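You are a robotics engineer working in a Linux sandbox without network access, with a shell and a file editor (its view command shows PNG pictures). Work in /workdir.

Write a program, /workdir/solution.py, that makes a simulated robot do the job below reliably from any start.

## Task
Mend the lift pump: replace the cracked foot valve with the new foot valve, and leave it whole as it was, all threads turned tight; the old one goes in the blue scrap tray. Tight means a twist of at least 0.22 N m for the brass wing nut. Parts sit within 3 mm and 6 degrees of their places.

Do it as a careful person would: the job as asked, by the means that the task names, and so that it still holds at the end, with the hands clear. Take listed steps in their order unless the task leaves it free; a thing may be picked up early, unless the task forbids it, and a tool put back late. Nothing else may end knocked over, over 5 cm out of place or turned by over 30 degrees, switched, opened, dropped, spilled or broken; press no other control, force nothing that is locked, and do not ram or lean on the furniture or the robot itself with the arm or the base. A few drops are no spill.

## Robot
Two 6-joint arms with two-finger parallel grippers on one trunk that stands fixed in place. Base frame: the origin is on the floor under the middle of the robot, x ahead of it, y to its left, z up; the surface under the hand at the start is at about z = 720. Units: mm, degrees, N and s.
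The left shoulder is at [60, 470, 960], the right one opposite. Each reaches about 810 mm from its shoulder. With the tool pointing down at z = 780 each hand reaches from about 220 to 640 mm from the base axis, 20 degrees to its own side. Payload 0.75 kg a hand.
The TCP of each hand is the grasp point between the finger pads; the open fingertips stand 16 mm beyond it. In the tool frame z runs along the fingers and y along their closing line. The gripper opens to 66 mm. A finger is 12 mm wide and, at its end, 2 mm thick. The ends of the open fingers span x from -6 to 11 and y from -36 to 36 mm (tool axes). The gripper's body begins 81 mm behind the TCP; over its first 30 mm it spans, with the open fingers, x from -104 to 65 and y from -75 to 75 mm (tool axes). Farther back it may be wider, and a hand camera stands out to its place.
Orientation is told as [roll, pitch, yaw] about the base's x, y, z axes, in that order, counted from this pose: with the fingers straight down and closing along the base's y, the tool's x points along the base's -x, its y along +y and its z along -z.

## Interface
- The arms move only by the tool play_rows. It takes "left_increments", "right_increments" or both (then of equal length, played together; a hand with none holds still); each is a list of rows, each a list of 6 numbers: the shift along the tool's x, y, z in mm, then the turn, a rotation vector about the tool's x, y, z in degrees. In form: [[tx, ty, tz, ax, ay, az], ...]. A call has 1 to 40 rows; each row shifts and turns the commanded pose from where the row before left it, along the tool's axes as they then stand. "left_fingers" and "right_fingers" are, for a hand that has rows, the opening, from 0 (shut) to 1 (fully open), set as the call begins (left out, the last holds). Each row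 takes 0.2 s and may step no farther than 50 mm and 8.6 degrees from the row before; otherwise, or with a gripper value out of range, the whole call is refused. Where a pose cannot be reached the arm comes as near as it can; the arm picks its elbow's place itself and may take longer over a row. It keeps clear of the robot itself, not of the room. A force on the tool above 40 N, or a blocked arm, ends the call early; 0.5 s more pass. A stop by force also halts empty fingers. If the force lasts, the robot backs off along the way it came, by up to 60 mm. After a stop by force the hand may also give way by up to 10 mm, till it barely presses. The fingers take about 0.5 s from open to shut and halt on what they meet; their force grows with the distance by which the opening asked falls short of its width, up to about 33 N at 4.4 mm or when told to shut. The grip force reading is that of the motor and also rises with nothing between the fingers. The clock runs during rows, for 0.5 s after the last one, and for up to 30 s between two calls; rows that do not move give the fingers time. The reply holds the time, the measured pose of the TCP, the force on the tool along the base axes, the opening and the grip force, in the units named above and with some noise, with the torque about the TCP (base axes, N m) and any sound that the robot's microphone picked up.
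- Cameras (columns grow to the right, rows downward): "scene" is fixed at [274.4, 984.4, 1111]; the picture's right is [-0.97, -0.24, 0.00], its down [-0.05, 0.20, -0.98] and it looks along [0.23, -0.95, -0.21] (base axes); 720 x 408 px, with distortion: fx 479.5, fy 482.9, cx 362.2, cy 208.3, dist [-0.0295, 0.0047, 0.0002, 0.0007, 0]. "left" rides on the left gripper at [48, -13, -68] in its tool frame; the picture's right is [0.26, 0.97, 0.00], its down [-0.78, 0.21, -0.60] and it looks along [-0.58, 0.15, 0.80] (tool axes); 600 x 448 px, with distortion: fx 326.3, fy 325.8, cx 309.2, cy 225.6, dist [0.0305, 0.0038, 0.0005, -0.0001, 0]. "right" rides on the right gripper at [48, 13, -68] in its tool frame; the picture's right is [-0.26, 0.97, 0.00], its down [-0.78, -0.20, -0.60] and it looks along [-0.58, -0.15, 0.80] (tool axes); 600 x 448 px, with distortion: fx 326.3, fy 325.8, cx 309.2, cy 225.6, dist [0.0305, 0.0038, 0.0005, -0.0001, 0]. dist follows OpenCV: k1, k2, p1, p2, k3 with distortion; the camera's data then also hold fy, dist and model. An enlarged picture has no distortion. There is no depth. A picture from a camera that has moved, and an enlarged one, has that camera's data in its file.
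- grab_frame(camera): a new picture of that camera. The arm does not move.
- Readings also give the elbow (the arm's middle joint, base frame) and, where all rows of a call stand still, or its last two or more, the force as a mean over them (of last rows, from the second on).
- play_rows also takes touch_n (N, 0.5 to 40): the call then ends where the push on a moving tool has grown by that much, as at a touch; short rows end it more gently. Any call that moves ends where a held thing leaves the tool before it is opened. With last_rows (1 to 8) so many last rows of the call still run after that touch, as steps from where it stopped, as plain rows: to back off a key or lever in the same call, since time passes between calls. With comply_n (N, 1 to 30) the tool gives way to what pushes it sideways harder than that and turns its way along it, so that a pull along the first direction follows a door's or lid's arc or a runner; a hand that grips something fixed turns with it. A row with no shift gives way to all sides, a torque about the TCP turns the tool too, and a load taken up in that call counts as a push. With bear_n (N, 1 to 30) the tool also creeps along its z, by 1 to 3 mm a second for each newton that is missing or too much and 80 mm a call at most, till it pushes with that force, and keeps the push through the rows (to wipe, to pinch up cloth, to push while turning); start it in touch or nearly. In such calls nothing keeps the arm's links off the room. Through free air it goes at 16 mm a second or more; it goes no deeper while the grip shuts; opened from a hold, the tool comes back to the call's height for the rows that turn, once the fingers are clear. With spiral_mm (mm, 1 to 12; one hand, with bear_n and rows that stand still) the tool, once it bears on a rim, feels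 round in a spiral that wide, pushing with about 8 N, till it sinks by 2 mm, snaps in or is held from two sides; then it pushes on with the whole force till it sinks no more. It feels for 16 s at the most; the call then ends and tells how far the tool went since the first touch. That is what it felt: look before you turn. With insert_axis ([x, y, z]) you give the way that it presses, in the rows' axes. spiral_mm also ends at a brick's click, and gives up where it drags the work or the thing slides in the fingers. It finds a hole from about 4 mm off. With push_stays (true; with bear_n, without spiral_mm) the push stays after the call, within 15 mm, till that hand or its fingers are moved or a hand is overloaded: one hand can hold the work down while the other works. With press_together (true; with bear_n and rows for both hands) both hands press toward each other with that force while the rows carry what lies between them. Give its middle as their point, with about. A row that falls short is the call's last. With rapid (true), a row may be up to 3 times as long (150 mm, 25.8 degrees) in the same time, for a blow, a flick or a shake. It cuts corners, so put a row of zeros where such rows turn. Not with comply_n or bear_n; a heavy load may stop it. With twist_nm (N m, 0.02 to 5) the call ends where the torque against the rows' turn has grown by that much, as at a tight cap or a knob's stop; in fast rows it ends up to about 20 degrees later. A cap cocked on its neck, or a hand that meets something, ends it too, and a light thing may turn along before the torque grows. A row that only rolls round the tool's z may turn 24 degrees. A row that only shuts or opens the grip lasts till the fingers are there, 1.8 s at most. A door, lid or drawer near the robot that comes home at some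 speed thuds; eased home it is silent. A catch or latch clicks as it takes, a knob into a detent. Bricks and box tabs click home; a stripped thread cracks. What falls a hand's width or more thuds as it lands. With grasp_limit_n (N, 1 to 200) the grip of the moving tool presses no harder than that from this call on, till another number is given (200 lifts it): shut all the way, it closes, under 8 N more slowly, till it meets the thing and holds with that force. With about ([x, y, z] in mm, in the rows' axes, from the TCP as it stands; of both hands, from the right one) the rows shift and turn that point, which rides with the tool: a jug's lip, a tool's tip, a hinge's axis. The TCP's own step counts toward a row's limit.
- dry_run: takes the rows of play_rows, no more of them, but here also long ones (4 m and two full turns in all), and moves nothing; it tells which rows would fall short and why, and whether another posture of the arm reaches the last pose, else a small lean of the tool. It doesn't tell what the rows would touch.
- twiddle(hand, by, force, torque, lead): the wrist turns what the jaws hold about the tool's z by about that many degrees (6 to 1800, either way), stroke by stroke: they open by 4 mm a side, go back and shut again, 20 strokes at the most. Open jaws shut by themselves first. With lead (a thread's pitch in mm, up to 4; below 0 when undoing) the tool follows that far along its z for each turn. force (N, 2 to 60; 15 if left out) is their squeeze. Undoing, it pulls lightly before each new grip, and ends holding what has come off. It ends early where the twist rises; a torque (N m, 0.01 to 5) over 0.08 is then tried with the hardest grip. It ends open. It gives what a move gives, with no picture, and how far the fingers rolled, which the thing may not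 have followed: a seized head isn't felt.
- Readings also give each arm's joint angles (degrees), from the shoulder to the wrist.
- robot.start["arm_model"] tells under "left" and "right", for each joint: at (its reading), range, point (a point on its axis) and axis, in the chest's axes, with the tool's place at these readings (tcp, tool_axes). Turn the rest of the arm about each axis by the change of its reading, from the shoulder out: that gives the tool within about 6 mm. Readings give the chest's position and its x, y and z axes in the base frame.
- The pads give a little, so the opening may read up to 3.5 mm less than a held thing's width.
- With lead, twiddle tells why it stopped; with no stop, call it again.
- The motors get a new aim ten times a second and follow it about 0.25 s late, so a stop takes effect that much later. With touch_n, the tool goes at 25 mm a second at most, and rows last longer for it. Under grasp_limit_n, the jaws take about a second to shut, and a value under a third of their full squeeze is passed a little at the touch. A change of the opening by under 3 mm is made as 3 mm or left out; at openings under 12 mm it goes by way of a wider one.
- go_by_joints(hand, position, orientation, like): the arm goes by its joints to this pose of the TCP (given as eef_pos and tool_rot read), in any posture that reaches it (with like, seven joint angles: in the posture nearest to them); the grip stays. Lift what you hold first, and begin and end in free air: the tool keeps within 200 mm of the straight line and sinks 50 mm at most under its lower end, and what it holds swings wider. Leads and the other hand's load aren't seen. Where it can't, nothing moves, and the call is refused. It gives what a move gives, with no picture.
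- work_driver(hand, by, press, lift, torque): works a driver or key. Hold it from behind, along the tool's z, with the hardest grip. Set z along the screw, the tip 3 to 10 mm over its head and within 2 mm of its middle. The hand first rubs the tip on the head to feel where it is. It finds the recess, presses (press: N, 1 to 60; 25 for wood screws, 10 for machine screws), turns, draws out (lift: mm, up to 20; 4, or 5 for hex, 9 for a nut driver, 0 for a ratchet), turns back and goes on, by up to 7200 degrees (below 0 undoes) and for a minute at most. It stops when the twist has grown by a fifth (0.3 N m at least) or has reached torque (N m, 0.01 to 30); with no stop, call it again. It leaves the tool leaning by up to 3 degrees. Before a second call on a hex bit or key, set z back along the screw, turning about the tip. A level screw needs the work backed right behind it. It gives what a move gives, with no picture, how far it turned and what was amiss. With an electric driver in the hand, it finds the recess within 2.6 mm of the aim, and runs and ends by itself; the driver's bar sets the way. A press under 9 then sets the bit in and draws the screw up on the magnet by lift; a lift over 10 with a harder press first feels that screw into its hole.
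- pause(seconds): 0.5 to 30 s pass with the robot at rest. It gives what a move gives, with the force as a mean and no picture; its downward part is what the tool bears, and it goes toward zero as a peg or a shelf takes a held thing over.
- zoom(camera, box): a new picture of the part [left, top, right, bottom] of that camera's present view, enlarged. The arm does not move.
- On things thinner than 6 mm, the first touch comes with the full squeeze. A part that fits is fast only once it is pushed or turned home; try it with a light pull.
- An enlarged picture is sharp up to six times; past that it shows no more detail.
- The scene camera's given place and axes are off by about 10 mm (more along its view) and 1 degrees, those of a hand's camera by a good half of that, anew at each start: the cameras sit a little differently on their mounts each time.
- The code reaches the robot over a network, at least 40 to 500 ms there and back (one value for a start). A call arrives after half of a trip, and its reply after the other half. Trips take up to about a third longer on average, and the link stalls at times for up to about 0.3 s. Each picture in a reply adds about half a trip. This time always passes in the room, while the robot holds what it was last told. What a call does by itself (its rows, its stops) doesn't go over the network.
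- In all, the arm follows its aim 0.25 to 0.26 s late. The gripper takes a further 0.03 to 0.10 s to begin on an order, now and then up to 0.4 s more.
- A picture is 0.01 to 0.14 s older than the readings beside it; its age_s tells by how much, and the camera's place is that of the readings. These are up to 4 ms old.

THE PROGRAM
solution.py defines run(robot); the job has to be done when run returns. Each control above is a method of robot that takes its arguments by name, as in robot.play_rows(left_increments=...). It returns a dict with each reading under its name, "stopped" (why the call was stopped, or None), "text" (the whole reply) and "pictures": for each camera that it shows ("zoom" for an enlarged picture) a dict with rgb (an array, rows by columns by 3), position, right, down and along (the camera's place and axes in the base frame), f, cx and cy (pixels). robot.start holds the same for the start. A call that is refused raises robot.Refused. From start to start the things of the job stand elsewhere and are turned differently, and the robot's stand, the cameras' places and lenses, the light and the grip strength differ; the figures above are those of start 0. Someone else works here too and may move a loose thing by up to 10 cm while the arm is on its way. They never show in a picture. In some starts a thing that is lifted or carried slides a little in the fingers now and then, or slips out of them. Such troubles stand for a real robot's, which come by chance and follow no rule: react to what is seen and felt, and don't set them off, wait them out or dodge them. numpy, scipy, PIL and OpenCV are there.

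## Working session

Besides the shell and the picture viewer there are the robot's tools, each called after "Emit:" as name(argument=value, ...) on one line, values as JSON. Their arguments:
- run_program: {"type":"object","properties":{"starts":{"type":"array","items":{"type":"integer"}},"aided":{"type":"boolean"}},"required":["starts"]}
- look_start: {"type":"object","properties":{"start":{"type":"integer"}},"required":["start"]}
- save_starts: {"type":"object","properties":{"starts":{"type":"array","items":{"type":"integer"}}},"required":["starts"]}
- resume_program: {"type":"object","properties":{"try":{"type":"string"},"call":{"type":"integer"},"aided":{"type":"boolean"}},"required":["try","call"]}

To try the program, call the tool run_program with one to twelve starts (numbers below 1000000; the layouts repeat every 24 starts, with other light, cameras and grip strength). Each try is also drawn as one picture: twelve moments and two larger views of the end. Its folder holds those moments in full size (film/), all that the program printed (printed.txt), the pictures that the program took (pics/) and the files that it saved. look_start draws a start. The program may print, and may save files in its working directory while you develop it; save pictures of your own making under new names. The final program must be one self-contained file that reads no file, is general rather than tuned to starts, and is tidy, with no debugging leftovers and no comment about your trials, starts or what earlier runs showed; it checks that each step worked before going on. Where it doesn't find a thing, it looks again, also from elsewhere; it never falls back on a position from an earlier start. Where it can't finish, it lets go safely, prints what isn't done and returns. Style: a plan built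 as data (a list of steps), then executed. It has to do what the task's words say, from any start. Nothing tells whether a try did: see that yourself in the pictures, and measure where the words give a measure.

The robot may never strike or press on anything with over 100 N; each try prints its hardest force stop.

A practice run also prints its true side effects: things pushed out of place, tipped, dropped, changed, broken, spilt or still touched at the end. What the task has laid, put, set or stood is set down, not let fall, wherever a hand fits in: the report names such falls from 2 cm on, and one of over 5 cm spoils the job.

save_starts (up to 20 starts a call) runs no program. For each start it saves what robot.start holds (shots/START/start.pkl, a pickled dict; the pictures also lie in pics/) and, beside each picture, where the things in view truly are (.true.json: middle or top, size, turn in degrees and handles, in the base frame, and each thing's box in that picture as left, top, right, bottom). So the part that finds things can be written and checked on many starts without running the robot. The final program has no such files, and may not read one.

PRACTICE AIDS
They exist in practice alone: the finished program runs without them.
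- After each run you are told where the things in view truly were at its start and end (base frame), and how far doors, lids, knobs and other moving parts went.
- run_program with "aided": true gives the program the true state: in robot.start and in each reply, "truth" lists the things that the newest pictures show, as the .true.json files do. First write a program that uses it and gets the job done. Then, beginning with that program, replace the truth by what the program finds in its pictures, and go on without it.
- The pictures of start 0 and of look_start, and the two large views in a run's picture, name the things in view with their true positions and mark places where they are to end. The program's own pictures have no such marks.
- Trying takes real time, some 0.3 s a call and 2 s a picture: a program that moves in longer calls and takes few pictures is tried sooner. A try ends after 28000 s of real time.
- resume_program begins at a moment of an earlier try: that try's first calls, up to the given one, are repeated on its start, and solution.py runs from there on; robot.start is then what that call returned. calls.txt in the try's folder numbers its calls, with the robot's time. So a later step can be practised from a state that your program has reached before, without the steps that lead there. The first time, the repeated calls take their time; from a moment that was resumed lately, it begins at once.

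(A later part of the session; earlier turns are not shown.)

```bash
cd /workdir && cat src/a_geom.py src/b_model.py
```

```text
from typing import NamedTuple

import cv2
import numpy as np
from scipy.spatial import ConvexHull
from scipy.spatial.transform import Rotation as Rot

# ---------------------------------------------------------------- poses (4 x 4; mm and degrees)

DOWN = np.diag([-1.0, 1.0, -1.0, 1.0])


def pose(shift=(0, 0, 0), turn=(0, 0, 0)):
    T = np.eye(4)
    T[:3, :3] = Rot.from_rotvec(turn, degrees=True).as_matrix()
    T[:3, 3] = shift
    return T


def nudge(x):
    return pose(x[:3], x[3:6])


def upright(x, y, z, yaw=0.0):
    return pose((x, y, z), (0, 0, yaw))


def inv(T):
    out = np.eye(4)
    out[:3, :3] = T[:3, :3].T
    out[:3, 3] = -T[:3, :3].T @ T[:3, 3]
    return out


def apply(T, points):
    return np.asarray(points, float) @ T[:3, :3].T + T[:3, 3]


def turn_of(T):
    return Rot.from_matrix(T[:3, :3]).as_rotvec(degrees=True)


def six(T):
    return np.r_[T[:3, 3], turn_of(T)]


def yaw_of(T):
    """Heading of the y axis, counted from the world's y; good for parts and for the tool."""
    return np.degrees(np.arctan2(-T[0, 1], T[1, 1]))


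def lean_of(T):
    return np.degrees(np.arccos(min(1.0, abs(T[2, 2]))))


def wrap(angle, period=360.0):
    return (angle + period / 2) % period - period / 2


def shifted(T, shift):
    return pose(shift) @ T


def raised(T, height):
    return shifted(T, (0, 0, height))


def gap(T, goal):
    return np.r_[goal[:3, 3] - T[:3, 3], turn_of(goal @ inv(T))]


def norm(v):
    return np.linalg.norm(v, axis=-1)


def ramp(x, low, high):
    return np.clip((x - low) / (high - low), 0, 1)


# ---------------------------------------------------------------- shapes

NONE, WOOD, GREEN, BRASS, RED, STEEL, LEATHER, BLUE, DARK, PAPER = range(10)


class Hull:
    """A convex lump of one paint. One painted NONE is a hole in the other lumps of its part."""

    def __init__(self, points, paint, traced=True):
        self.points, self.paint, self.traced = np.asarray(points, float), paint, traced
        hull = ConvexHull(self.points)
        planes, face = np.unique(np.round(hull.equations, 5) + 0.0, axis=0, return_inverse=True)
        self.normals, self.offsets = planes[:, :3], -planes[:, 3]
        self.middle = (self.points.min(0) + self.points.max(0)) / 2
        self.radius = norm(self.points - self.middle).max()
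        edges = np.array([(*np.delete(hull.simplices[i], k), face[i], face[j])
                          for i, near in enumerate(hull.neighbors) for k, j in enumerate(near) if j > i])
        bend = np.sum(self.normals[edges[:, 2]] * self.normals[edges[:, 3]], 1)
        self.edges, self.sharp = edges[bend < 0.99999], bend[bend < 0.99999] < 0.8

    def span(self, eye, rays):
        """Distances at which unit rays from the eye enter and leave."""
        enter, leave = np.full(len(rays), np.inf), np.full(len(rays), -np.inf)
        to = self.middle - eye
        near = np.nonzero(to @ to - (rays @ to) ** 2 < self.radius ** 2)[0]
        slope = rays[near] @ self.normals.T
        t = (self.offsets - self.normals @ eye) / np.where(np.abs(slope) < 1e-12, 1e-12, slope)
        enter[near] = np.where(slope < 0, t, 0).max(1, initial=0)
        leave[near] = np.where(slope >= 0, t, 1e9).min(1, initial=1e9)
        return enter, leave

    def distance(self, points):
        """How far, at the least, the nearest of the points lies outside."""
        near = points[norm(points - self.middle) < self.radius + 40]
        return (near @ self.normals.T - self.offsets).max(1).min(initial=40.0)

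    def outline(self, eye):
        """The edges that can show as lines from the eye, as pairs of point numbers."""
        front = (self.normals @ eye > self.offsets)[self.edges[:, 2:]]
        shown = (front[:, 0] != front[:, 1]) | (self.sharp & (front[:, 0] | (self.paint == NONE)))
        return self.edges[shown, :2]


def ring(r, z, at=(0, 0), n=48):
    a = np.arange(n) * 2 * np.pi / n
    r *= 2 / (1 + np.cos(np.pi / n))
    return np.c_[at[0] + r * np.cos(a), at[1] + r * np.sin(a), np.full(n, z)]


def turned(profile, paint, at=(0, 0), n=48, traced=True):
    return Hull(np.vstack([ring(r, z, at, n) for r, z in profile]), paint, traced)


def drum(r, z0, z1, paint, at=(0, 0), n=48, traced=True):
    return turned([(r, z0), (r, z1)], paint, at, n, traced)


def prism(corners, z0, z1, paint, traced=True):
    return Hull([(x, y, z) for x, y in corners for z in (z0, z1)], paint, traced)


def box(xs, ys, zs, paint=DARK, traced=True):
    return prism([(x, y) for x in xs for y in ys], *zs, paint, traced)


def rounded(half_x, half_y, r, z):
    return np.vstack([ring(r, z, (sx * (half_x - r), sy * (half_y - r)), 16) for sx in (1, -1) for sy in (1, -1)])


def pipe(a, b, r, paint, traced=True):
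    R = Rot.align_vectors([np.subtract(b, a)], [[0, 0, 1]])[0].as_matrix()
    return Hull(np.vstack([ring(r, 0, n=24) @ R.T + end for end in (a, b)]), paint, traced)


def skin(hulls):
    """Points a few mm apart along the edges of a shape."""
    points = np.vstack([np.linspace(a, b, 2 + int(norm(a - b) / 4))
                        for h in hulls if h.paint != NONE for a, b in h.points[h.edges[:, :2]]])
    return points[np.unique(np.round(points / 4), axis=0, return_index=True)[1]]


def cast(bodies, rays):
    """Depth, paint and body number of the first hit of each ray; bodies are (hulls, pose in the camera)."""
    depth, paint, who = np.full(len(rays), np.inf), np.zeros(len(rays), int), np.full(len(rays), -1)
    for i, (hulls, T) in enumerate(bodies):
        eye, local = inv(T)[:3, 3], rays @ T[:3, :3]
        holes = [h.span(eye, local) for h in hulls if h.paint == NONE]
        for h in hulls:
            if h.paint == NONE:
                continue
            enter, leave = h.span(eye, local)
            for hole_in, hole_out in holes + holes[-2::-1]:
                enter = np.where((hole_in <= enter + 0.05) & (enter < hole_out), hole_out, enter)
            hit = (enter < leave - 0.05) & (enter < depth)
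            depth[hit], paint[hit], who[hit] = enter[hit], h.paint, i
    return depth, paint, who


# ---------------------------------------------------------------- the pump's parts
# The world frame is the pump's: origin on the table under its axis, the spout toward -x, the tie rods on y.
# A part's own origin is the middle of its underside.

TABLE_Z = 720.0
ROD_Y, ROD_TOP, PLUNGER_STROKE = 52.0, 162.0, 59.0
SIDES = (1, -1)
DIMS = dict(px=65, py=100, ph=20, pc=1.5, fr=38, fz=48.5, seat_r=29.5, seat_z=36, lx0=-63.3, lx1=-41, ly0=-50.3, ly1=10, rodz=162,
            br=28, bore=23, sz=69.5, sx=48, sR=20.3, sA=7.3, sr=8, hr=28.8, er=12.9, gr=12.9, gz=24, gh=5.7, eh=4.5, web0=26.7, web1=8.3,
            kr=17.9, knr=11.9, kz0=16, kz1=19.5, kz2=31.2, ktr=10.6, nr=9.45, nz=12.9, nh=4.2, wt=2.2, w1=12.4, w2=19.6, w3=22, wz3=17.8, w4=18.1, wz4=10,
            vr=27, vz=4, vb=11, pr=22.5, pz=22, prod=5, pch=1.5, rr=3.9, rch=0.3, tx=50, ty=65, tr=14, tw=3, tz=28, tb=3)


def make_shapes(d):
    g = type("d", (), d)
    def valve(disc, boss):
        return [drum(g.vr, 0, g.vz, disc), turned([(g.vb, g.vz), (g.vb, 21.5), (g.vb - 1.5, 23)], boss, n=32)]

    wing = [(8, 2), (8, 12), (g.w1, 25), (g.w2, 25), (g.w3, g.wz3), (g.w4, g.wz4), (12, 2)]
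    nut = [drum(g.nr, 0, g.nz, BRASS, n=32), drum(g.nh, 0, g.nz, NONE, n=24),
           *[Hull([(x, s * y, z) for x in (-g.wt, g.wt) for y, z in wing], BRASS) for s in SIDES]]
    spout = [apply(pose((-x, 0, g.sz - g.sR), (0, -bend - 90, 0)), ring(g.sr, 0, (g.sR, 0), 24))
             for x, bend in ((26, 0), (g.sx, 0), (g.sx, g.sA * 10 / 3), (g.sx, g.sA * 20 / 3), (g.sx, g.sA * 10))]
    return {
        "base": [Hull([(sx * (g.px - c), sy * (g.py - c), z) for sx in SIDES for sy in SIDES
                       for c, z in ((0, 0), (0, g.ph - g.pc), (g.pc, g.ph))], WOOD),
                 prism([(g.lx0, g.ly0), (g.lx1, g.ly0), (g.lx1, g.ly1), (g.lx0, g.ly1)], g.ph - 1, g.ph + 0.1, PAPER),
                 drum(g.fr, g.ph, g.fz, GREEN), drum(g.seat_r, g.seat_z, g.fz, NONE),
                 pipe((35, 0, 30), (85, 0, 30), 7, BRASS, traced=False),
                 *[Hull(np.vstack([ring(9, z, (0, s * ROD_Y), 24) for z in (20, 32)]
                                  + [[(x, s * 28, z) for x in (-22, 22) for z in (20, 32)]]), GREEN, traced=False)
                   for s in SIDES],
                 *[turned([(g.rr, 32), (g.rr, g.rodz - g.rch), (g.rr - g.rch, g.rodz)], STEEL, (0, s * ROD_Y), 24) for s in SIDES]],
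        "old valve": valve(DARK, GREEN),
        "new valve": valve(LEATHER, BRASS),
        "barrel": [drum(g.br, 0, 100, GREEN), drum(g.bore, 0, 100, NONE),
                   *[Hull(np.vstack(pair), GREEN) for pair in zip(spout, spout[1:])]],
        "plunger": [drum(g.pr, 0, g.pz, LEATHER), turned([(g.prod, g.pz), (g.prod, 131 - g.pch), (g.prod - g.pch, 131)], STEEL, n=24)],
        "head": [drum(g.hr, 0, 12, GREEN), *[drum(g.er, 0, 12, GREEN, (0, s * ROD_Y), 32) for s in SIDES],
                 prism([(-g.web1, -52), (g.web1, -52), (g.web0, 0), (g.web1, 52), (-g.web1, 52), (-g.web0, 0)], 0, 12, GREEN),
                 drum(g.gr, 12, g.gz, BRASS, n=32), drum(g.gh, 0, g.gz, NONE, n=24),
                 *[drum(g.eh, 0, 12, NONE, (0, s * ROD_Y), 24) for s in SIDES]],
        "left nut": nut,
        "right nut": nut,
        "knob": [drum(g.knr, 0, g.kz0, RED),
                 turned([(g.knr, g.kz0), (g.kr, g.kz1), (g.kr, g.kz2), (g.ktr, 37)], RED)],
        "tray": [Hull(np.vstack([rounded(g.tx - g.tb, g.ty - g.tb, g.tr - g.tb, 0), rounded(g.tx, g.ty, g.tr, 4), rounded(g.tx, g.ty, g.tr, g.tz)]), BLUE),
                 Hull(np.vstack([rounded(g.tx - g.tw, g.ty - g.tw, g.tr - g.tw, z) for z in (4, g.tz)]), NONE)],
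    }


SHAPES = make_shapes(DIMS)
SKINS = {name: skin(hulls) for name, hulls in SHAPES.items()}
BOUNDS = {name: box(*zip(points.min(0), points.max(0))) for name, points in SKINS.items()}
SEATS = {"base": np.eye(4), "old valve": upright(0, 0, 36), "new valve": upright(0, 0, 36), "barrel": upright(0, 0, 40),
         "plunger": upright(0, 0, 59), "head": upright(0, 0, 140), "left nut": upright(0, ROD_Y, 152),
         "right nut": upright(0, -ROD_Y, 152), "knob": upright(0, 0, 174)}

# The fingertips stand 16 mm beyond the TCP, and their middle lies a little toward the camera.
TIP = np.array([3.5, 0.0, 16.0])
FULL_OPENING = 66.0


def finger_shape(side):
    def section(up):
        return [(x, side * y, 16 - up) for x in (-1.44 - 0.37 * up, 8.46 + 0.2 * up)
                for y in (-0.2 + 0.1 * up, 1.6 + 0.43 * up)]
    knuckle = [(14 + 15 * np.cos(a), side * y, -47 + 15 * np.sin(a))
               for a in np.arange(12) * np.pi / 6 for y in (8, 25)]
    return [Hull(section(0) + section(48), DARK),
            Hull(knuckle + section(48) + [(-30, side * 8, -55), (-30, side * 28, -55)], DARK, traced=False),
            box((-16, 21), (side * 8, side * 28), (-75, -58), traced=False)]


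FINGERS = {side: finger_shape(side) for side in SIDES}


def hand_shape(camera_side):
    """The hand behind its fingers: rail, motor, wrist, a bracket with its housing, and the camera on its stalk."""
    return [box((-19, 20), (-76, 76), (-98, -73)), box((-36, 18), (-19, 19), (-130, -86)), box((-40, 22), (-32, 32), (-200, -126)),
            Hull([(x, y, z) for x, z in ((-36, -86), (-72, -113), (-72, -135), (-36, -135)) for y in (-17, 17)], DARK),
            Hull([(x, y, z) for x, z in ((-68, -113), (-106, -94), (-122, -118), (-80, -138)) for y in (-25, 25)], DARK),
            box((20, 66), (3 * camera_side, 23 * camera_side), (-97, -74))]


HANDS = {"left": hand_shape(-1), "right": hand_shape(1)}


def finger_bodies(mount, opening):
    return [(FINGERS[s], inv(mount) @ pose((0, s * opening / 2, 0))) for s in SIDES]
```

```bash
cd /workdir && cat src/c_view.py src/d_find.py
```

```text
# ---------------------------------------------------------------- pictures

def paint_maps(image):
    """How much each pixel looks like each paint, after taking out the colour cast."""
    log, light = np.log(image + 6), image.mean(2)
    rg, gb = log[..., 0] - log[..., 1], log[..., 1] - log[..., 2]
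    pale = (light > np.percentile(light, 60)) & (np.abs(rg) < 0.35) & (np.abs(gb) < 0.35)
    if pale.sum() > 200:
        rg, gb = rg - np.median(rg[pale]), gb - np.median(gb[pale])
    light = light / np.percentile(light, 85)
    grey = ramp(np.hypot(rg, gb), 0.3, 0.16)
    maps = np.zeros((10, *light.shape), np.float32)
    maps[GREEN] = ramp(rg, -0.12, -0.35) * ramp(gb, -0.12, 0.02)
    maps[BLUE] = ramp(gb, -0.15, -0.4) * ramp(rg, -0.05, -0.25)
    maps[RED] = ramp(rg - gb, 0.3, 0.6) * ramp(rg, 0.25, 0.6)
    maps[BRASS] = ramp(gb, 0.2, 0.5) * ramp(gb - rg, 0.1, 0.35) * ramp(rg, -0.1, 0.05)
    maps[WOOD] = ramp(rg, 0.12, 0.35) * ramp(rg - gb, 0.6, 0.35) * ramp(rg - gb, -0.3, -0.1)
    maps[LEATHER] = ramp(rg, 0.12, 0.3) * ramp(gb, 0.12, 0.35)
    maps[DARK] = grey * ramp(light, 0.55, 0.4)
    maps[PAPER] = grey * ramp(light, 0.4, 0.6)
    maps[STEEL] = grey
    return maps


class View:
    """A picture without distortion, its paint maps and the camera pose that came with it."""

    def __init__(self, picture):
        self.focal = np.array([picture["f"], picture.get("fy", picture["f"])], float)
        self.centre = np.array([picture["cx"], picture["cy"]], float)
        self.rgb = np.ascontiguousarray(picture["rgb"])
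        self.size = np.array(self.rgb.shape[1::-1])
        if picture.get("dist") is not None:
            K = np.vstack([np.c_[np.diag(self.focal), self.centre], [0, 0, 1]])
            grid = cv2.initUndistortRectifyMap(K, np.array(picture["dist"], float), None, K,
                                               self.rgb.shape[1::-1], cv2.CV_32FC1)
            self.rgb = cv2.remap(self.rgb, *grid, cv2.INTER_CUBIC, borderMode=cv2.BORDER_REPLICATE)
        axes = np.array([picture["right"], picture["down"], picture["along"]], float).T
        self.given = pose(picture["position"], Rot.from_matrix(axes).as_rotvec(degrees=True))
        self.image = cv2.GaussianBlur(self.rgb.astype(np.float32), (0, 0), 0.6)
        self.maps = paint_maps(self.image)

    def project(self, points):
        return points[..., :2] / np.maximum(points[..., 2:], 1) * self.focal + self.centre

    def rays(self, pixels):
        rays = np.c_[(pixels - self.centre) / self.focal, np.ones(len(pixels))]
        return rays / norm(rays)[:, None]

    def inside(self, pixels, margin=5):
        return np.all((pixels > margin) & (pixels < self.size - 1 - margin), -1)


def sample(image, pixels):
    pixels = pixels.astype(np.float32)
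    return cv2.remap(image, pixels[..., 0], pixels[..., 1], cv2.INTER_LINEAR, borderMode=cv2.BORDER_REPLICATE)


class Outline:
    """Points along the lines where the first `traced` bodies should show a change of paint."""

    def __init__(self, view, bodies, traced, spacing=4.0):
        found = [np.zeros((0, 7))]
        for i, (hulls, T) in enumerate(bodies[:traced]):
            eye = inv(T)[:3, 3]
            for h in hulls:
                if not h.traced:
                    continue
                a, b = h.points[h.outline(eye).T]
                length = norm(view.project(apply(T, a)) - view.project(apply(T, b))).clip(1e-6, 1500) / spacing
                run = np.r_[0, np.cumsum(length)]
                at = np.arange(0.5, run[-1])
                k = np.searchsorted(run, at) - 1
                along = (b - a)[k]
                found.append(np.c_[a[k] + along * ((at - run[k]) / length[k])[:, None],
                                   along / norm(along)[:, None], np.full(len(k), i)])
        found = np.vstack(found)
        self.points, self.who = found[:, :3], found[:, 6].astype(int)
        seen = self.placed(bodies)
        pixels = view.project(seen)
        across = (view.project(self.placed(bodies, 0.1 * found[:, 3:6])) - pixels)[:, ::-1] * [1, -1]
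        across /= norm(across)[:, None] + 1e-9
        k = np.nonzero((seen[:, 2] > 15) & view.inside(pixels))[0]
        probes = np.vstack([pixels[k] + d * across[k] for d in (0, -0.4, 0.4, -2, 2)])
        depth, paint, _ = (a.reshape(5, -1) for a in cast(bodies, view.rays(probes)))
        far = norm(seen[k])
        clear = ((depth[0] > far - 0.6) & (depth[1:3].min(0) < far + 4)
                 & (paint[1] != paint[2]) & (paint[1] == paint[3]) & (paint[2] == paint[4]))
        k = k[clear]
        self.points, self.who, self.pixels, self.across = self.points[k], self.who[k], pixels[k], across[k]
        self.before, self.after = paint[1][clear], paint[2][clear]
        self.view, self.targets, self.matched = view, self.pixels, np.zeros(len(k), bool)

    def placed(self, bodies, offset=0.0):
        T = np.array([T for _, T in bodies])[self.who]
        return np.einsum("nij,nj->ni", T[:, :3, :3], self.points + offset) + T[:, :3, 3]

    def match(self, reach):
        """Seeks, across each line, the place where the picture shows the expected change."""
        t = np.arange(-reach - 3, reach + 3.01, 0.5)
        path = self.pixels[:, None] + t[None, :, None] * self.across[:, None]
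        likeness = np.zeros(path.shape[:2], np.float32)
        for paint in set(self.before) | set(self.after):
            sign = (self.before == paint) * 1.0 - (self.after == paint)
            likeness += sign[:, None] * sample(self.view.maps[paint], path) * (0.3 if paint == STEEL else 1.0)
        n = len(t) - 12
        change = sum(likeness[:, 6 - j:6 - j + n] - likeness[:, 6 + j:6 + j + n] for j in range(2, 7)) / 5
        colour = sample(self.view.image, path)
        step = norm(colour[:, 7:7 + n] - colour[:, 5:5 + n])
        peak = np.zeros(step.shape, bool)
        peak[:, 1:-1] = (step[:, 1:-1] >= step[:, :-2]) & (step[:, 1:-1] > step[:, 2:])
        merit = peak * change.clip(0, 1) * np.sqrt(step) * np.exp(-0.5 * (t[6:-6] / reach) ** 2)
        i, j = np.arange(len(step)), merit.argmax(1).clip(1, n - 2)
        left, top, right = step[i, j - 1], step[i, j], step[i, j + 1]
        offset = t[6 + j] + 0.25 * np.clip((left - right) / np.minimum(left - 2 * top + right, -1e-3), -1, 1)
        self.targets = self.pixels + offset[:, None] * self.across
        self.matched = peak[i, j] & (change[i, j] > 0.25) & (top > 4)

    def misses(self, bodies):
        return np.sum((self.view.project(self.placed(bodies)) - self.targets) * self.across, 1)


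class Fit:
    """Moves bodies till their outlines lie on the picture's.

    place(x) gives the bodies for the unknowns x, which are scaled so that each is 0 +- 1 beforehand.
    """

    def __init__(self, view, place, traced, x, reaches):
        self.x, self.cov = np.array(x, float), np.eye(len(x))
        for reach in reaches:
            self.outline = line = Outline(view, place(self.x), traced, 4.0 if reach < 10 else 6.0)
            if len(line.who) < 8:
                break
            line.match(reach)
            miss = line.misses(place(self.x))
            J = np.array([line.misses(place(self.x + d)) - miss for d in np.eye(len(x)) * 1e-3]).T * 1e3
            move = np.zeros(len(x))
            for scale in reach * np.array([0.6, 0.45, 0.35, 0.25]):
                weight = line.matched / (1 + ((miss + J @ move) / scale) ** 2) / max(1.5, scale) ** 2
                self.cov = np.linalg.inv(J.T @ (J * weight[:, None]) + np.eye(len(x)))
                move = -self.cov @ (J.T @ (weight * miss) + self.x)
            self.x = self.x + move
        self.bodies = place(self.x)
        self.hits = line.matched & (np.abs(line.misses(self.bodies)) < 1.3)

    def count(self, bodies=None):
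        """How many points of these bodies were looked for, and how many were found."""
        own = np.ones(len(self.hits), bool) if bodies is None else np.isin(self.outline.who, bodies)
        return int(own.sum()), int(self.hits[own].sum())

    def share(self, bodies=None):
        sought, found = self.count(bodies)
        return found / (sought + 5)

    def merit(self, bodies=None):
        sought, found = self.count(bodies)
        return found - 0.6 * (sought - found)

    def shows(self, bodies=None):
        return self.count(bodies)[1] >= 15 and self.share(bodies) > 0.45


# ---------------------------------------------------------------- finding things in a picture

def dots(r, z, paint, weight, n=8):
    return [(*point, paint, weight / n) for point in ring(r, z, n=n)]


# Where, about a thing's axis, its paints should (+) and should not (-) show, however it is turned.
MARKS = {
    "pump": [*(d for z in (50, 80, 110, 140) for d in dots(12, z, GREEN, 0.25, 4)), *dots(6, 197, RED, 0.6, 4),
             *dots(56, 20, WOOD, 0.7, 12), *dots(130, 90, GREEN, -0.7), *dots(130, 0, WOOD, -0.4)],
    "barrel": [*dots(20, 112, GREEN, 0.6), *dots(10, 50, GREEN, 0.4), *dots(90, 112, GREEN, -1)],
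    "valve": [*dots(4, 20, BRASS, 0.5), *dots(20, 4, LEATHER, 0.7), *dots(38, 4, LEATHER, -1, 12)],
    "nut": [*dots(6, 9, BRASS, 1), *dots(22, 4, LEATHER, -0.6, 12), *dots(34, 9, BRASS, -1, 12)],
    "knob": [*dots(8, 22, RED, 1), *dots(38, 22, RED, -1, 12)],
    "tray": [*dots(20, 15, BLUE, 0.4), *dots(42, 15, BLUE, 0.6), *dots(100, 15, BLUE, -1, 12)],
}
YAWS = {"barrel": range(0, 360, 30), "valve": [0], "nut": range(0, 180, 30), "knob": [0], "tray": range(0, 180, 30)}


def spots(view, camera, marks, middle, reach, step, most=3):
    """The places on the table, best first, where the picture's colours suit the marks."""
    run = np.arange(-reach, reach + 1, step)
    x, y = np.meshgrid(middle[0] + run, middle[1] + run)
    seen = apply(inv(camera), np.stack([x, y, 0 * x], -1))
    score = np.zeros(x.shape, np.float32)
    for *offset, paint, weight in marks:
        pixels = view.project(seen + np.array(offset) @ camera[:3, :3]).clip(-9, 2000)
        score += weight * sample(view.maps[paint], pixels) * view.inside(pixels, 0)
    score = cv2.GaussianBlur(score, (0, 0), 1.0)
    peaks = np.argwhere((score >= cv2.dilate(score, np.ones((9, 9)))) & (score > 0.2))
    return [(x[i, j], y[i, j]) for i, j in sorted(peaks, key=lambda p: -score[p[0], p[1]])[:most]]


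def narrowing(view, distance, error):
    """How far, round by round, to seek edges that are at first off by about this many mm."""
    first = float(np.clip(error * view.focal[0] / distance, 4, 40))
    return [*np.geomspace(first, 2.5, 2 + int(np.log(first / 2.5) / 0.4)), 2]


def find_mount(views, nominal):
    """Where the camera sits on the hand, and how surely, from the fingers' outline at several openings."""
    mount, root = nominal, np.diag([5, 5, 9, 0.45, 0.45, 0.45])
    starts = [np.array([x, 0, z, 0, 0, 0]) for x in (0, -1.3, 1.3) for z in (0, -1.2, 1.2)]
    for view, opening in views:
        def place(x):
            return finger_bodies(mount @ nudge(root @ x), opening)

        fit = max((Fit(view, place, 2, x, narrowing(view, 80, 9)) for x in starts), key=lambda f: f.count()[1])
        if fit.share() > 0.6:
            mount, root, starts = mount @ nudge(root @ fit.x), root @ np.linalg.cholesky(fit.cov), starts[:1]
    return (mount, root @ root.T) if len(starts) == 1 else None


WHOLE_PUMP = ["base", "barrel", "head", "knob"]


def find_pump(view, camera, doubt, middle, reach, yaws):
    """The best fit of the whole pump to a picture whose camera is off by about `doubt`, or None."""
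    best, spread = None, np.r_[doubt, 15, 15, 15]
    for x0, y0 in spots(view, camera, MARKS["pump"], middle, reach, 6):
        reaches = narrowing(view, norm(camera[:3, 3] - (x0, y0, 80)), 24)
        for yaw in yaws:
            def pump(x, start=upright(x0, y0, 0, yaw)):
                return start @ upright(*(x * spread)[6:8], 0, x[8] * spread[8])

            def place(x):
                T = inv(camera @ nudge(x[:6] * spread[:6])) @ pump(x)
                return [(SHAPES[name], T @ SEATS[name]) for name in WHOLE_PUMP]

            fit = Fit(view, place, len(WHOLE_PUMP), np.zeros(9), reaches)
            fit.pump, fit.camera = pump(fit.x), camera @ nudge(fit.x[:6] * spread[:6])
            if fit.count()[1] > 50 and (best is None or fit.share() > best.share()):
                best = fit
        if best and best.share() > 0.6:
            break
    return best if best and best.share() > 0.45 else None
```

```bash
cd /workdir && cat src/e_arm.py src/f_bench.py
```

```text
# ---------------------------------------------------------------- the arm

class Trouble(Exception):
    """Something did not work."""


class Chain:
    """The arm's six joints as the robot describes them."""
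    USED = [0, 1, 3, 4, 5, 6]

    def __init__(self, start, hand):
        model, chest = start["arm_model"][hand], np.array(start["chest position"], float)
        self.tool = pose(model["tcp"] + chest, Rot.from_matrix(np.array(model["tool_axes"]).T).as_rotvec(degrees=True))
        self.zero = np.array(model["at"])[self.USED]
        self.points = np.array(model["point"])[self.USED] + chest
        self.axes = np.array(model["axis"])[self.USED]
        self.points[5], self.axes[5] = self.tool[:3, 3], self.tool[:3, 2] * (self.axes[5] @ self.tool[:3, 2])
        self.axes /= norm(self.axes)[:, None]

    def forward(self, q):
        """The tool's pose and how it moves with each joint, per degree."""
        T, points, axes = np.eye(4), [], []
        turns = Rot.from_rotvec(self.axes * (q - self.zero)[:, None], degrees=True).as_matrix()
        for point, axis, R in zip(self.points, self.axes, turns):
            points.append(apply(T, point))
            axes.append(T[:3, :3] @ axis)
            joint = np.eye(4)
            joint[:3, :3], joint[:3, 3] = R, point - R @ point
            T = T @ joint
        T = T @ self.tool
        return T, np.vstack([np.radians(np.cross(axes, T[:3, 3] - points)).T, np.transpose(axes)])

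    def inverse(self, goal, q):
        for _ in range(20):
            T, J = self.forward(q)
            step = np.linalg.solve(J.T @ J + 1e-4 * np.eye(6), J.T @ gap(T, goal))
            q = q + step / max(1.0, np.abs(step).max() / 20)
            if np.abs(step).max() < 1e-2:
                break
        return q


class Calibration:
    """A Kalman filter for where the hand and its camera truly are, given the joint readings."""
    STAND, ZEROS, SAG, MOUNT, LOCAL = slice(0, 6), slice(6, 11), slice(11, 14), slice(14, 20), slice(20, 26)
    LOCAL_SPREAD = np.array([0.6, 0.6, 0.6, 0.2, 0.2, 0.2])

    def __init__(self, chain, origin, mount, mount_cov):
        self.chain, self.stand0, self.mount0 = chain, inv(origin), mount
        self.x = np.zeros(26)
        self.cov = np.diag(np.r_[25, 25, 4, 0.3, 0.3, 6, 1, 1.5, 2.5, 2.5, 2.5, 0.4, 0.4, 0.4,
                                 np.zeros(6), self.LOCAL_SPREAD] ** 2)
        self.cov[self.MOUNT, self.MOUNT] = mount_cov
        self.last_q = None

    def stand(self, x=None):
        """The robot's base frame in the world."""
        return nudge((self.x if x is None else x)[self.STAND]) @ self.stand0

    def mount(self, x=None):
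        """The camera on the hand."""
        return self.mount0 @ nudge((self.x if x is None else x)[self.MOUNT])

    def tool(self, q, x=None):
        x = self.x if x is None else x
        lever = self.chain.forward(q)[1][2, [1, 2, 4]] / 8
        bent = q + np.r_[0, x[self.ZEROS]]
        bent[[1, 2, 4]] += x[self.SAG] * lever
        return self.stand(x) @ self.chain.forward(bent)[0] @ nudge(x[self.LOCAL])

    def camera(self, q, x=None):
        return self.tool(q, x) @ self.mount(x)

    def joints(self, goal, q):
        """The readings at which the tool will truly be at the goal."""
        for _ in range(3):
            q = self.chain.inverse(self.chain.forward(q)[0] @ inv(self.tool(q)) @ goal, q)
        return q

    def expect(self, q):
        """The camera's pose at these readings, and a root of its covariance."""
        kept = 0.0 if self.last_q is None else np.exp(-0.05 - np.abs(q - self.last_q).max() / 25)
        fade = np.r_[np.ones(20), np.full(6, kept)]
        self.x, self.cov, self.last_q = self.x * fade, self.cov * np.outer(fade, fade), q
        self.cov[self.LOCAL, self.LOCAL] += np.diag(self.LOCAL_SPREAD ** 2) * (1 - kept ** 2)
        camera = self.camera(q)
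        self.slopes = np.array([six(inv(camera) @ self.camera(q, self.x + d)) for d in np.eye(26) * 1e-3]).T * 1e3
        self.root = np.linalg.cholesky(self.slopes @ self.cov @ self.slopes.T)
        return camera, self.root

    def learn(self, x, cov):
        """Takes in what a picture said of the pose last expected, in units of that root."""
        gain = self.cov @ np.linalg.solve(self.root, self.slopes).T
        self.x = self.x + gain @ x
        self.cov = self.cov - gain @ (np.eye(6) - cov) @ gain.T


class Arm:
    """Moves one arm to true poses.

    Each joint is a spring that sticks within a band. Its aim is the wanted reading, plus its droop, plus the
    band in the way it goes, plus the stretch that makes the tool push up or down with the wanted force.
    """
    BAND = np.array([0.33, 0.72, 0.5, 0.12, 0.2, 0.3])
    DROOP = np.array([0.0, -0.75, 0.4, 0.0, -0.45, 0.0])
    STIFFNESS = np.array([43.0, 265.0, 227.0, 20.0, 37.0, 22.0])  # N m a radian
    WRIST, REACH, ROLL = np.array([0.0, 0.0, -200.0]), 592.0, 171.0

    def __init__(self, robot, hand):
        self.robot, self.hand = robot, hand
        self.chain = Chain(robot.start, hand)
        self.read(robot.start)
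        self.aim, self.droop, self.way, self.load = self.q.copy(), self.DROOP.copy(), np.zeros(6), 0.0
        self.given_mount = inv(self.chain.forward(self.q)[0]) @ View(robot.start["pictures"][hand]).given
        self.calibration = Calibration(self.chain, upright(0, 0, TABLE_Z), self.given_mount, np.eye(6))

    def read(self, reply):
        self.reply = reply
        T = np.eye(4)
        T[:3, :3] = Rot.from_euler("xyz", self.reading("tool_rot"), degrees=True).as_matrix()
        T = shifted(T @ DOWN, self.reading("eef_pos"))
        q = self.reading("joint angles")[Chain.USED]
        there, J = self.chain.forward(q)
        weight = np.array([0.5, 0.5, 0.5, 0.7, 0.7, 0.7])
        self.q = q + np.linalg.lstsq(np.vstack([J * weight[:, None], np.eye(6)]),
                                     np.r_[gap(there, T) * weight, np.zeros(6)], rcond=None)[0]

    def reading(self, name):
        return np.array(self.reply[f"{self.hand}_{name}"], float)

    @property
    def opening(self):
        return float(self.reading("grip_width"))

    @property
    def tool(self):
        return self.calibration.tool(self.q)

    @property
    def shoulder(self):
        return apply(self.calibration.stand(), self.chain.points[1])

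    def picture(self):
        """A new view of the hand's camera, and the joint readings that go with it."""
        view = View(self.robot.grab_frame(camera=self.hand)["pictures"][self.hand])
        return view, self.chain.inverse(view.given @ inv(self.given_mount), self.q)

    def stretch(self, goal):
        return norm(apply(goal, self.WRIST) - self.shoulder)

    def azimuth(self, point):
        to = np.asarray(point)[:2] - self.shoulder[:2]
        return np.degrees(np.arctan2(to[1], to[0]))

    def roll_at(self, goal):
        """About what the last joint reads at a pose."""
        bias = self.calibration.x[Calibration.ZEROS][-1]
        return wrap(yaw_of(goal) - self.azimuth(apply(goal, self.WRIST)) - bias)

    def within_reach(self, goal):
        """The pose, leant outward about the fingertips by as much as the arm needs to reach it."""
        pivot = upright(*apply(goal, TIP), self.azimuth(goal[:3, 3]))
        for _ in range(90):
            if self.stretch(goal) <= self.REACH:
                return goal
            goal = pivot @ pose(turn=(0, -0.5, 0)) @ inv(pivot) @ goal
        raise Trouble("a place is out of reach")

    def play(self, aims, opening=None, **options):
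        """Plays rows through these joint aims. Gives why it stopped, if it did."""
        if opening is not None:
            options[f"{self.hand}_fingers"] = float(np.clip(opening / FULL_OPENING, 0, 1))
        last, steps = self.aim, []
        for aim in aims:
            whole = six(inv(self.chain.forward(last)[0]) @ self.chain.forward(aim)[0])
            only_roll = np.abs(aim - last)[:5].max() < 1e-9
            rows = abs(aim - last)[5] / 23 if only_roll else max(norm(whole[:3]) / 45, norm(whole[3:]) / 8)
            steps += list(np.linspace(last, aim, max(1, int(np.ceil(rows))) + 1)[1:])
            last = aim
        poses = [self.chain.forward(q)[0] for q in [self.aim] + steps]
        rows = [np.round(six(inv(a) @ b), 5).tolist() for a, b in zip(poses, poses[1:])]
        for first in range(0, len(rows), 40):
            self.read(self.robot.play_rows(**{f"{self.hand}_increments": rows[first:first + 40]}, **options))
            self.aim = steps[min(first + 40, len(steps)) - 1]
            if self.reply["stopped"]:
                self.aim, self.way = self.q.copy(), np.zeros(6)
                return self.reply["stopped"]
        return None

    def line(self, start, goal, speed):
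        """Poses a row apart on the straight way between two, easing in and out."""
        shift = goal[:3, 3] - start[:3, 3]
        spin = wrap(yaw_of(goal) - yaw_of(start))
        spin += 360 * np.round((self.roll_at(goal) - self.roll_at(start) - spin) / 360)
        tilt = turn_of(upright(0, 0, 0, -spin) @ goal @ inv(start))
        n = int(np.ceil(max(norm(shift) / (speed * 0.2), abs(spin) / 7.5, norm(tilt) / 3, 1e-3) * 1.3))
        t = np.arange(1, n + 1) / n
        for s in t - 0.3 * np.sin(2 * np.pi * t) / (2 * np.pi):
            between = upright(0, 0, 0, spin * s) @ pose(turn=tilt * s) @ start
            between[:3, 3] = start[:3, 3] + shift * s
            yield self.within_reach(between)

    def path(self, goals, speed):
        """Joint readings along straight lines through the goals."""
        path = [self.q]
        for start, goal in zip([self.tool, *goals], goals):
            for between in self.line(start, goal, speed):
                path.append(self.calibration.joints(between, path[-1]))
        return path[1:]

    def offset(self, q, lift=0.0):
        """What to add to the readings q to hold them against the droop, the load and this further force."""
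        return self.droop + (self.load + lift) * self.chain.forward(q)[1][2] * 3.283 / self.STIFFNESS

    def follow(self, path, opening=None, learn=0.0, **options):
        """Plays a path of readings. In free air it may learn how far the joints hang back."""
        aims, anchor, run = [], self.q.copy(), np.zeros(6)
        for before, q, after in zip([self.q] + path, path, path[1:] + path[-1:]):
            going = np.abs(after - anchor) > 0.1
            way = np.where(going, np.sign(after - anchor), self.way)
            anchor, run = np.where(going, q, anchor), np.where(way == self.way, run, 0) + np.abs(q - before)
            self.way = way
            aims.append(q + self.offset(q) + way * self.BAND)
        stopped = self.play(aims + aims[-1:], opening, **options)
        if not stopped:
            self.droop += learn * (run > 0.5) * (path[-1] - self.q)
        return stopped

    def move(self, *goals, speed=150.0, opening=None):
        """Goes through the goals in free air."""
        stopped = self.follow(self.path(goals, speed), opening, learn=0.5)
        if stopped:
            raise Trouble(f"the arm was stopped: {stopped}")
        if norm(self.tool[:3, 3] - self.within_reach(goals[-1])[:3, 3]) > 15:
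            raise Trouble("the arm did not get to where it was sent")

    def feel(self, *goals, speed=30.0):
        """Goes through the goals as far as what it touches lets it."""
        return self.follow(self.path(goals, speed))

    def settle(self, goal, within=0.7, tries=3):
        """Comes down on a goal in free air, all joints running, till the readings agree with it."""
        for _ in range(tries):
            off = gap(self.tool, goal)
            if norm(off[:2]) < within and abs(off[2]) < 2 and norm(off[3:]) < 0.8:
                return
            q = self.calibration.joints(goal, self.q)
            back = self.calibration.joints(raised(goal, 15), q) - q
            back = np.where(back < 0, -1, 1) * np.maximum(np.abs(back), 0.8)
            start = [self.q + (q + back - self.q) * s for s in (0.5, 1)]
            stopped = self.follow(start + [q + back * s for s in (1, 0.85, 0.6, 0.35, 0.15, 0.04, 0)], learn=0.85)
            if stopped:
                raise Trouble(f"the arm was stopped: {stopped}")

    def bear(self, lift, rows=3):
        """Pulls up (or, below zero, pushes down) with this force from where the tool stands."""
        push = self.chain.forward(self.q)[1][2]
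        self.way = np.where(np.abs(push) > 1.5, np.sign(lift * push), 0.0)
        aim = self.q + self.offset(self.q, lift) + self.way * self.BAND
        return self.play([*np.linspace(self.aim, aim, rows + 1)[1:], aim])

    def relax(self):
        self.bear(0.0, 1)

    def roll(self, angle, step=23.0, **options):
        """Turns the last joint alone; above zero is to the left, seen from above."""
        n, self.way[5] = int(np.ceil(abs(angle) / step)), np.sign(angle)
        return self.play([self.aim + np.eye(6)[5] * angle * k / n for k in range(1, n + 1)], **options)

    def grip(self, opening, **options):
        self.play([self.aim] * 3, opening, **options)
        return self.opening


# ---------------------------------------------------------------- knowing where things are

# How far a part may be from where it is thought to be: along and about its own x, y and z.
FIXED = np.zeros(6)
SEATED = np.array([0.7, 0.7, 0.4, 0.3, 0.3, 2.0])
SHIFTED = np.array([1.5, 1.5, 3.0, 1.0, 1.0, 5.0])
ON_ROD = np.array([0.3, 0.3, 0.5, 0.3, 0.3, 12.0])
SLIDING = np.array([0.4, 0.4, 15.0, 0.3, 0.3, 0.0])
ON_TABLE = np.array([10.0, 10.0, 0.0, 0.0, 0.0, 10.0])
RIDING = np.array([0.4, 0.4, 0.3, 0.3, 0.3, 3.0])
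IN_HAND = np.array([2.0, 2.0, 2.0, 2.0, 2.0, 4.0])
HAND = "hand"

# The hand keeps out from behind the pump, where the leaflet leans, and off the robot's own stand.
BEHIND_PUMP = np.array([(62 + 0.55 * z, y, z) for z in range(0, 340, 14) for y in range(-230, 231, 14)])
OWN_STAND = np.array([(x, y, z) for y in range(-640, 641, 16)
                      for x, z in ((185, 790), (185, 815), (185, 840), (160, 840), (140, 840), (140, 880), (140, 920))])


def kind_of(name):
    return name.split()[-1]


class Bench:
    """Where each part is thought to be: in the world, in the hand, or riding on another part."""

    def __init__(self, arm):
        self.arm, self.carriers = arm, {}
        self.places = {name: seat for name, seat in SEATS.items() if name != "new valve"}

    def where(self, name, places=None, tool=None):
        T, carrier = (places or self.places)[name], self.carriers.get(name)
        if carrier == HAND:
            return (self.arm.tool if tool is None else tool) @ T
        return T if carrier is None else self.where(carrier, places, tool) @ T

    def put(self, name, T, carrier=None):
        """Notes that a part has this pose in the world and from now on moves with the carrier."""
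        frame = self.arm.tool if carrier == HAND else self.where(carrier) if carrier else np.eye(4)
        self.places[name], self.carriers[name] = inv(frame) @ T, carrier

    def riders(self, carrier):
        direct = [name for name, its in self.carriers.items() if its == carrier]
        return direct + [name for rider in direct for name in self.riders(rider)]

    def fit(self, shot, loose, guess, error, eye=None):
        """Fits the camera and the loose parts, each free by its six spreads, to a picture."""
        view, q = shot
        calibration = self.arm.calibration
        camera, root, mount = calibration.camera(q), calibration.root, calibration.mount()
        known = {**self.places, **guess}
        traced = list(dict.fromkeys([*loose, *(rider for name in loose for rider in self.riders(name)), "base"]))
        names = traced + [name for name in known if name not in traced]
        spreads = np.array([*loose.values()]).reshape(-1, 6)
        fingers = finger_bodies(mount, self.arm.opening)

        def places(x):
            moves = np.zeros(spreads.shape)
            moves[spreads > 0] = x[6:] * spreads[spreads > 0]
            return {**known, **{name: known[name] @ nudge(move) for name, move in zip(loose, moves)}}

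        def bodies(x):
            there, moved = camera @ nudge(root @ x[:6]), places(x)
            tool, from_world = there @ inv(mount), inv(there)
            return [(SHAPES[name], from_world @ self.where(name, moved, tool)) for name in names] + fingers

        x = np.zeros(6 + np.count_nonzero(spreads))
        if eye is not None:
            x[:6] = np.linalg.solve(root, six(inv(camera) @ eye))
        reaches = narrowing(view, norm(apply(bodies(x)[0][1], BOUNDS[names[0]].middle)), error)
        fit = Fit(view, bodies, len(traced), x, reaches)
        fit.names, fit.places, fit.guess = traced, places(fit.x), guess
        fit.own = {name: [traced.index(part) for part in (name, *self.riders(name))] for name in traced}
        return fit

    def look(self, loose, error=4.0, guesses=({},), shot=None, eye=None):
        """Takes in what a picture shows of the loose parts. Gives the names of those that it shows."""
        shot = shot or self.arm.picture()
        calibration = self.arm.calibration
        calibration.expect(shot[1])
        guesses = [{**{name: SEATS[name] for name in loose if loose[name] is SEATED}, **guess} for guess in guesses]
        fit = max((self.fit(shot, loose, guess, error, eye) for guess in guesses), key=lambda f: f.merit(f.own[f.names[0]]))
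        seen = [name for name in loose if fit.shows(fit.own[name])]
        if len(seen) < len(loose):
            guess = {name: T for name, T in fit.guess.items() if name in seen}
            fit = self.fit(shot, {name: loose[name] for name in seen}, guess, error, eye)
        if not fit.shows():
            return []
        mount = calibration.mount()
        calibration.learn(fit.x[:6], fit.cov[:6, :6])
        for name in seen:
            in_hand = self.carriers.get(name) == HAND
            self.places[name] = (calibration.mount() @ inv(mount) if in_hand else np.eye(4)) @ fit.places[name]
        return seen + ["base"] * fit.shows(fit.own["base"])

    def hints(self, name, shot, middle, reach):
        """Where on the table, within reach of the middle, a picture has the colours of a part."""
        kind = kind_of(name)
        twins = [self.where(other)[:3, 3] for other in self.places if other != name and kind_of(other) == kind]
        return [(x, y) for x, y in spots(shot[0], self.arm.calibration.camera(shot[1]), MARKS[kind], middle, reach, 3)
                if all(norm(twin - (x, y, 0)) > 20 for twin in twins)]

    def spot(self, name, shot, hints):
        """Tries a part on the table at each of these places."""
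        guesses = [{name: upright(x, y, 0, yaw)} for x, y in hints for yaw in YAWS[kind_of(name)]]
        error = 4 + BOUNDS[name].radius / 4
        return bool(guesses) and name in self.look({name: ON_TABLE}, error, guesses, shot)

    def obstacles(self, but=()):
        """Points on all that stands about, but for these parts and what the hand carries."""
        skipped = {*but, *self.riders(HAND), *(rider for name in but for rider in self.riders(name))}
        return np.vstack([BEHIND_PUMP, apply(self.arm.calibration.stand(), OWN_STAND),
                          *(apply(self.where(name), SKINS[name]) for name in self.places if name not in skipped)])

    def room(self, tool, opening, points, cargo=()):
        """How near the hand at a pose, and the cargo in it, comes to the points."""
        local = apply(inv(tool), points[norm(points - tool[:3, 3]) < 280])
        beside = np.c_[local[:, 0], np.abs(local[:, 1]) - opening / 2, local[:, 2]]
        body = HANDS[self.arm.hand]
        lowest = min(apply(tool, hull.points)[:, 2].min() for hull in body)
        return min(lowest, *(hull.distance(local) for hull in body), *(hull.distance(beside) for hull in FINGERS[1]),
                   *(BOUNDS[name].distance(apply(inv(self.where(name, tool=np.eye(4))), local)) for name in cargo))

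    def is_tight(self, tool, opening):
        return self.room(tool, opening, self.obstacles(), self.riders(HAND)) < 11

    def travel(self, goal, opening=None):
        """Goes up as little as needed, across, and down to the goal."""
        arm, points, cargo = self.arm, self.obstacles(), self.riders(HAND)
        start, widest = arm.tool, max(arm.opening, opening or 0)
        for height in max(start[2, 3], goal[2, 3]) + np.arange(0, 330, 15):
            up, over = raised(start, height - start[2, 3]), raised(goal, height - goal[2, 3])
            if all(self.room(T, widest, points, cargo) > 12 for T in arm.line(up, over, 100)):
                break
        else:
            raise Trouble("the hand finds no free way")
        if height > start[2, 3] and self.is_tight(start, arm.opening):
            arm.move(up, speed=70)
            up = arm.tool
        if height > goal[2, 3] and self.is_tight(goal, opening or arm.opening):
            arm.move(up, over, opening=opening)
            arm.settle(arm.within_reach(over), 1.0)
            arm.move(goal, speed=60)
        else:
            arm.move(up, over, goal, opening=opening)
```

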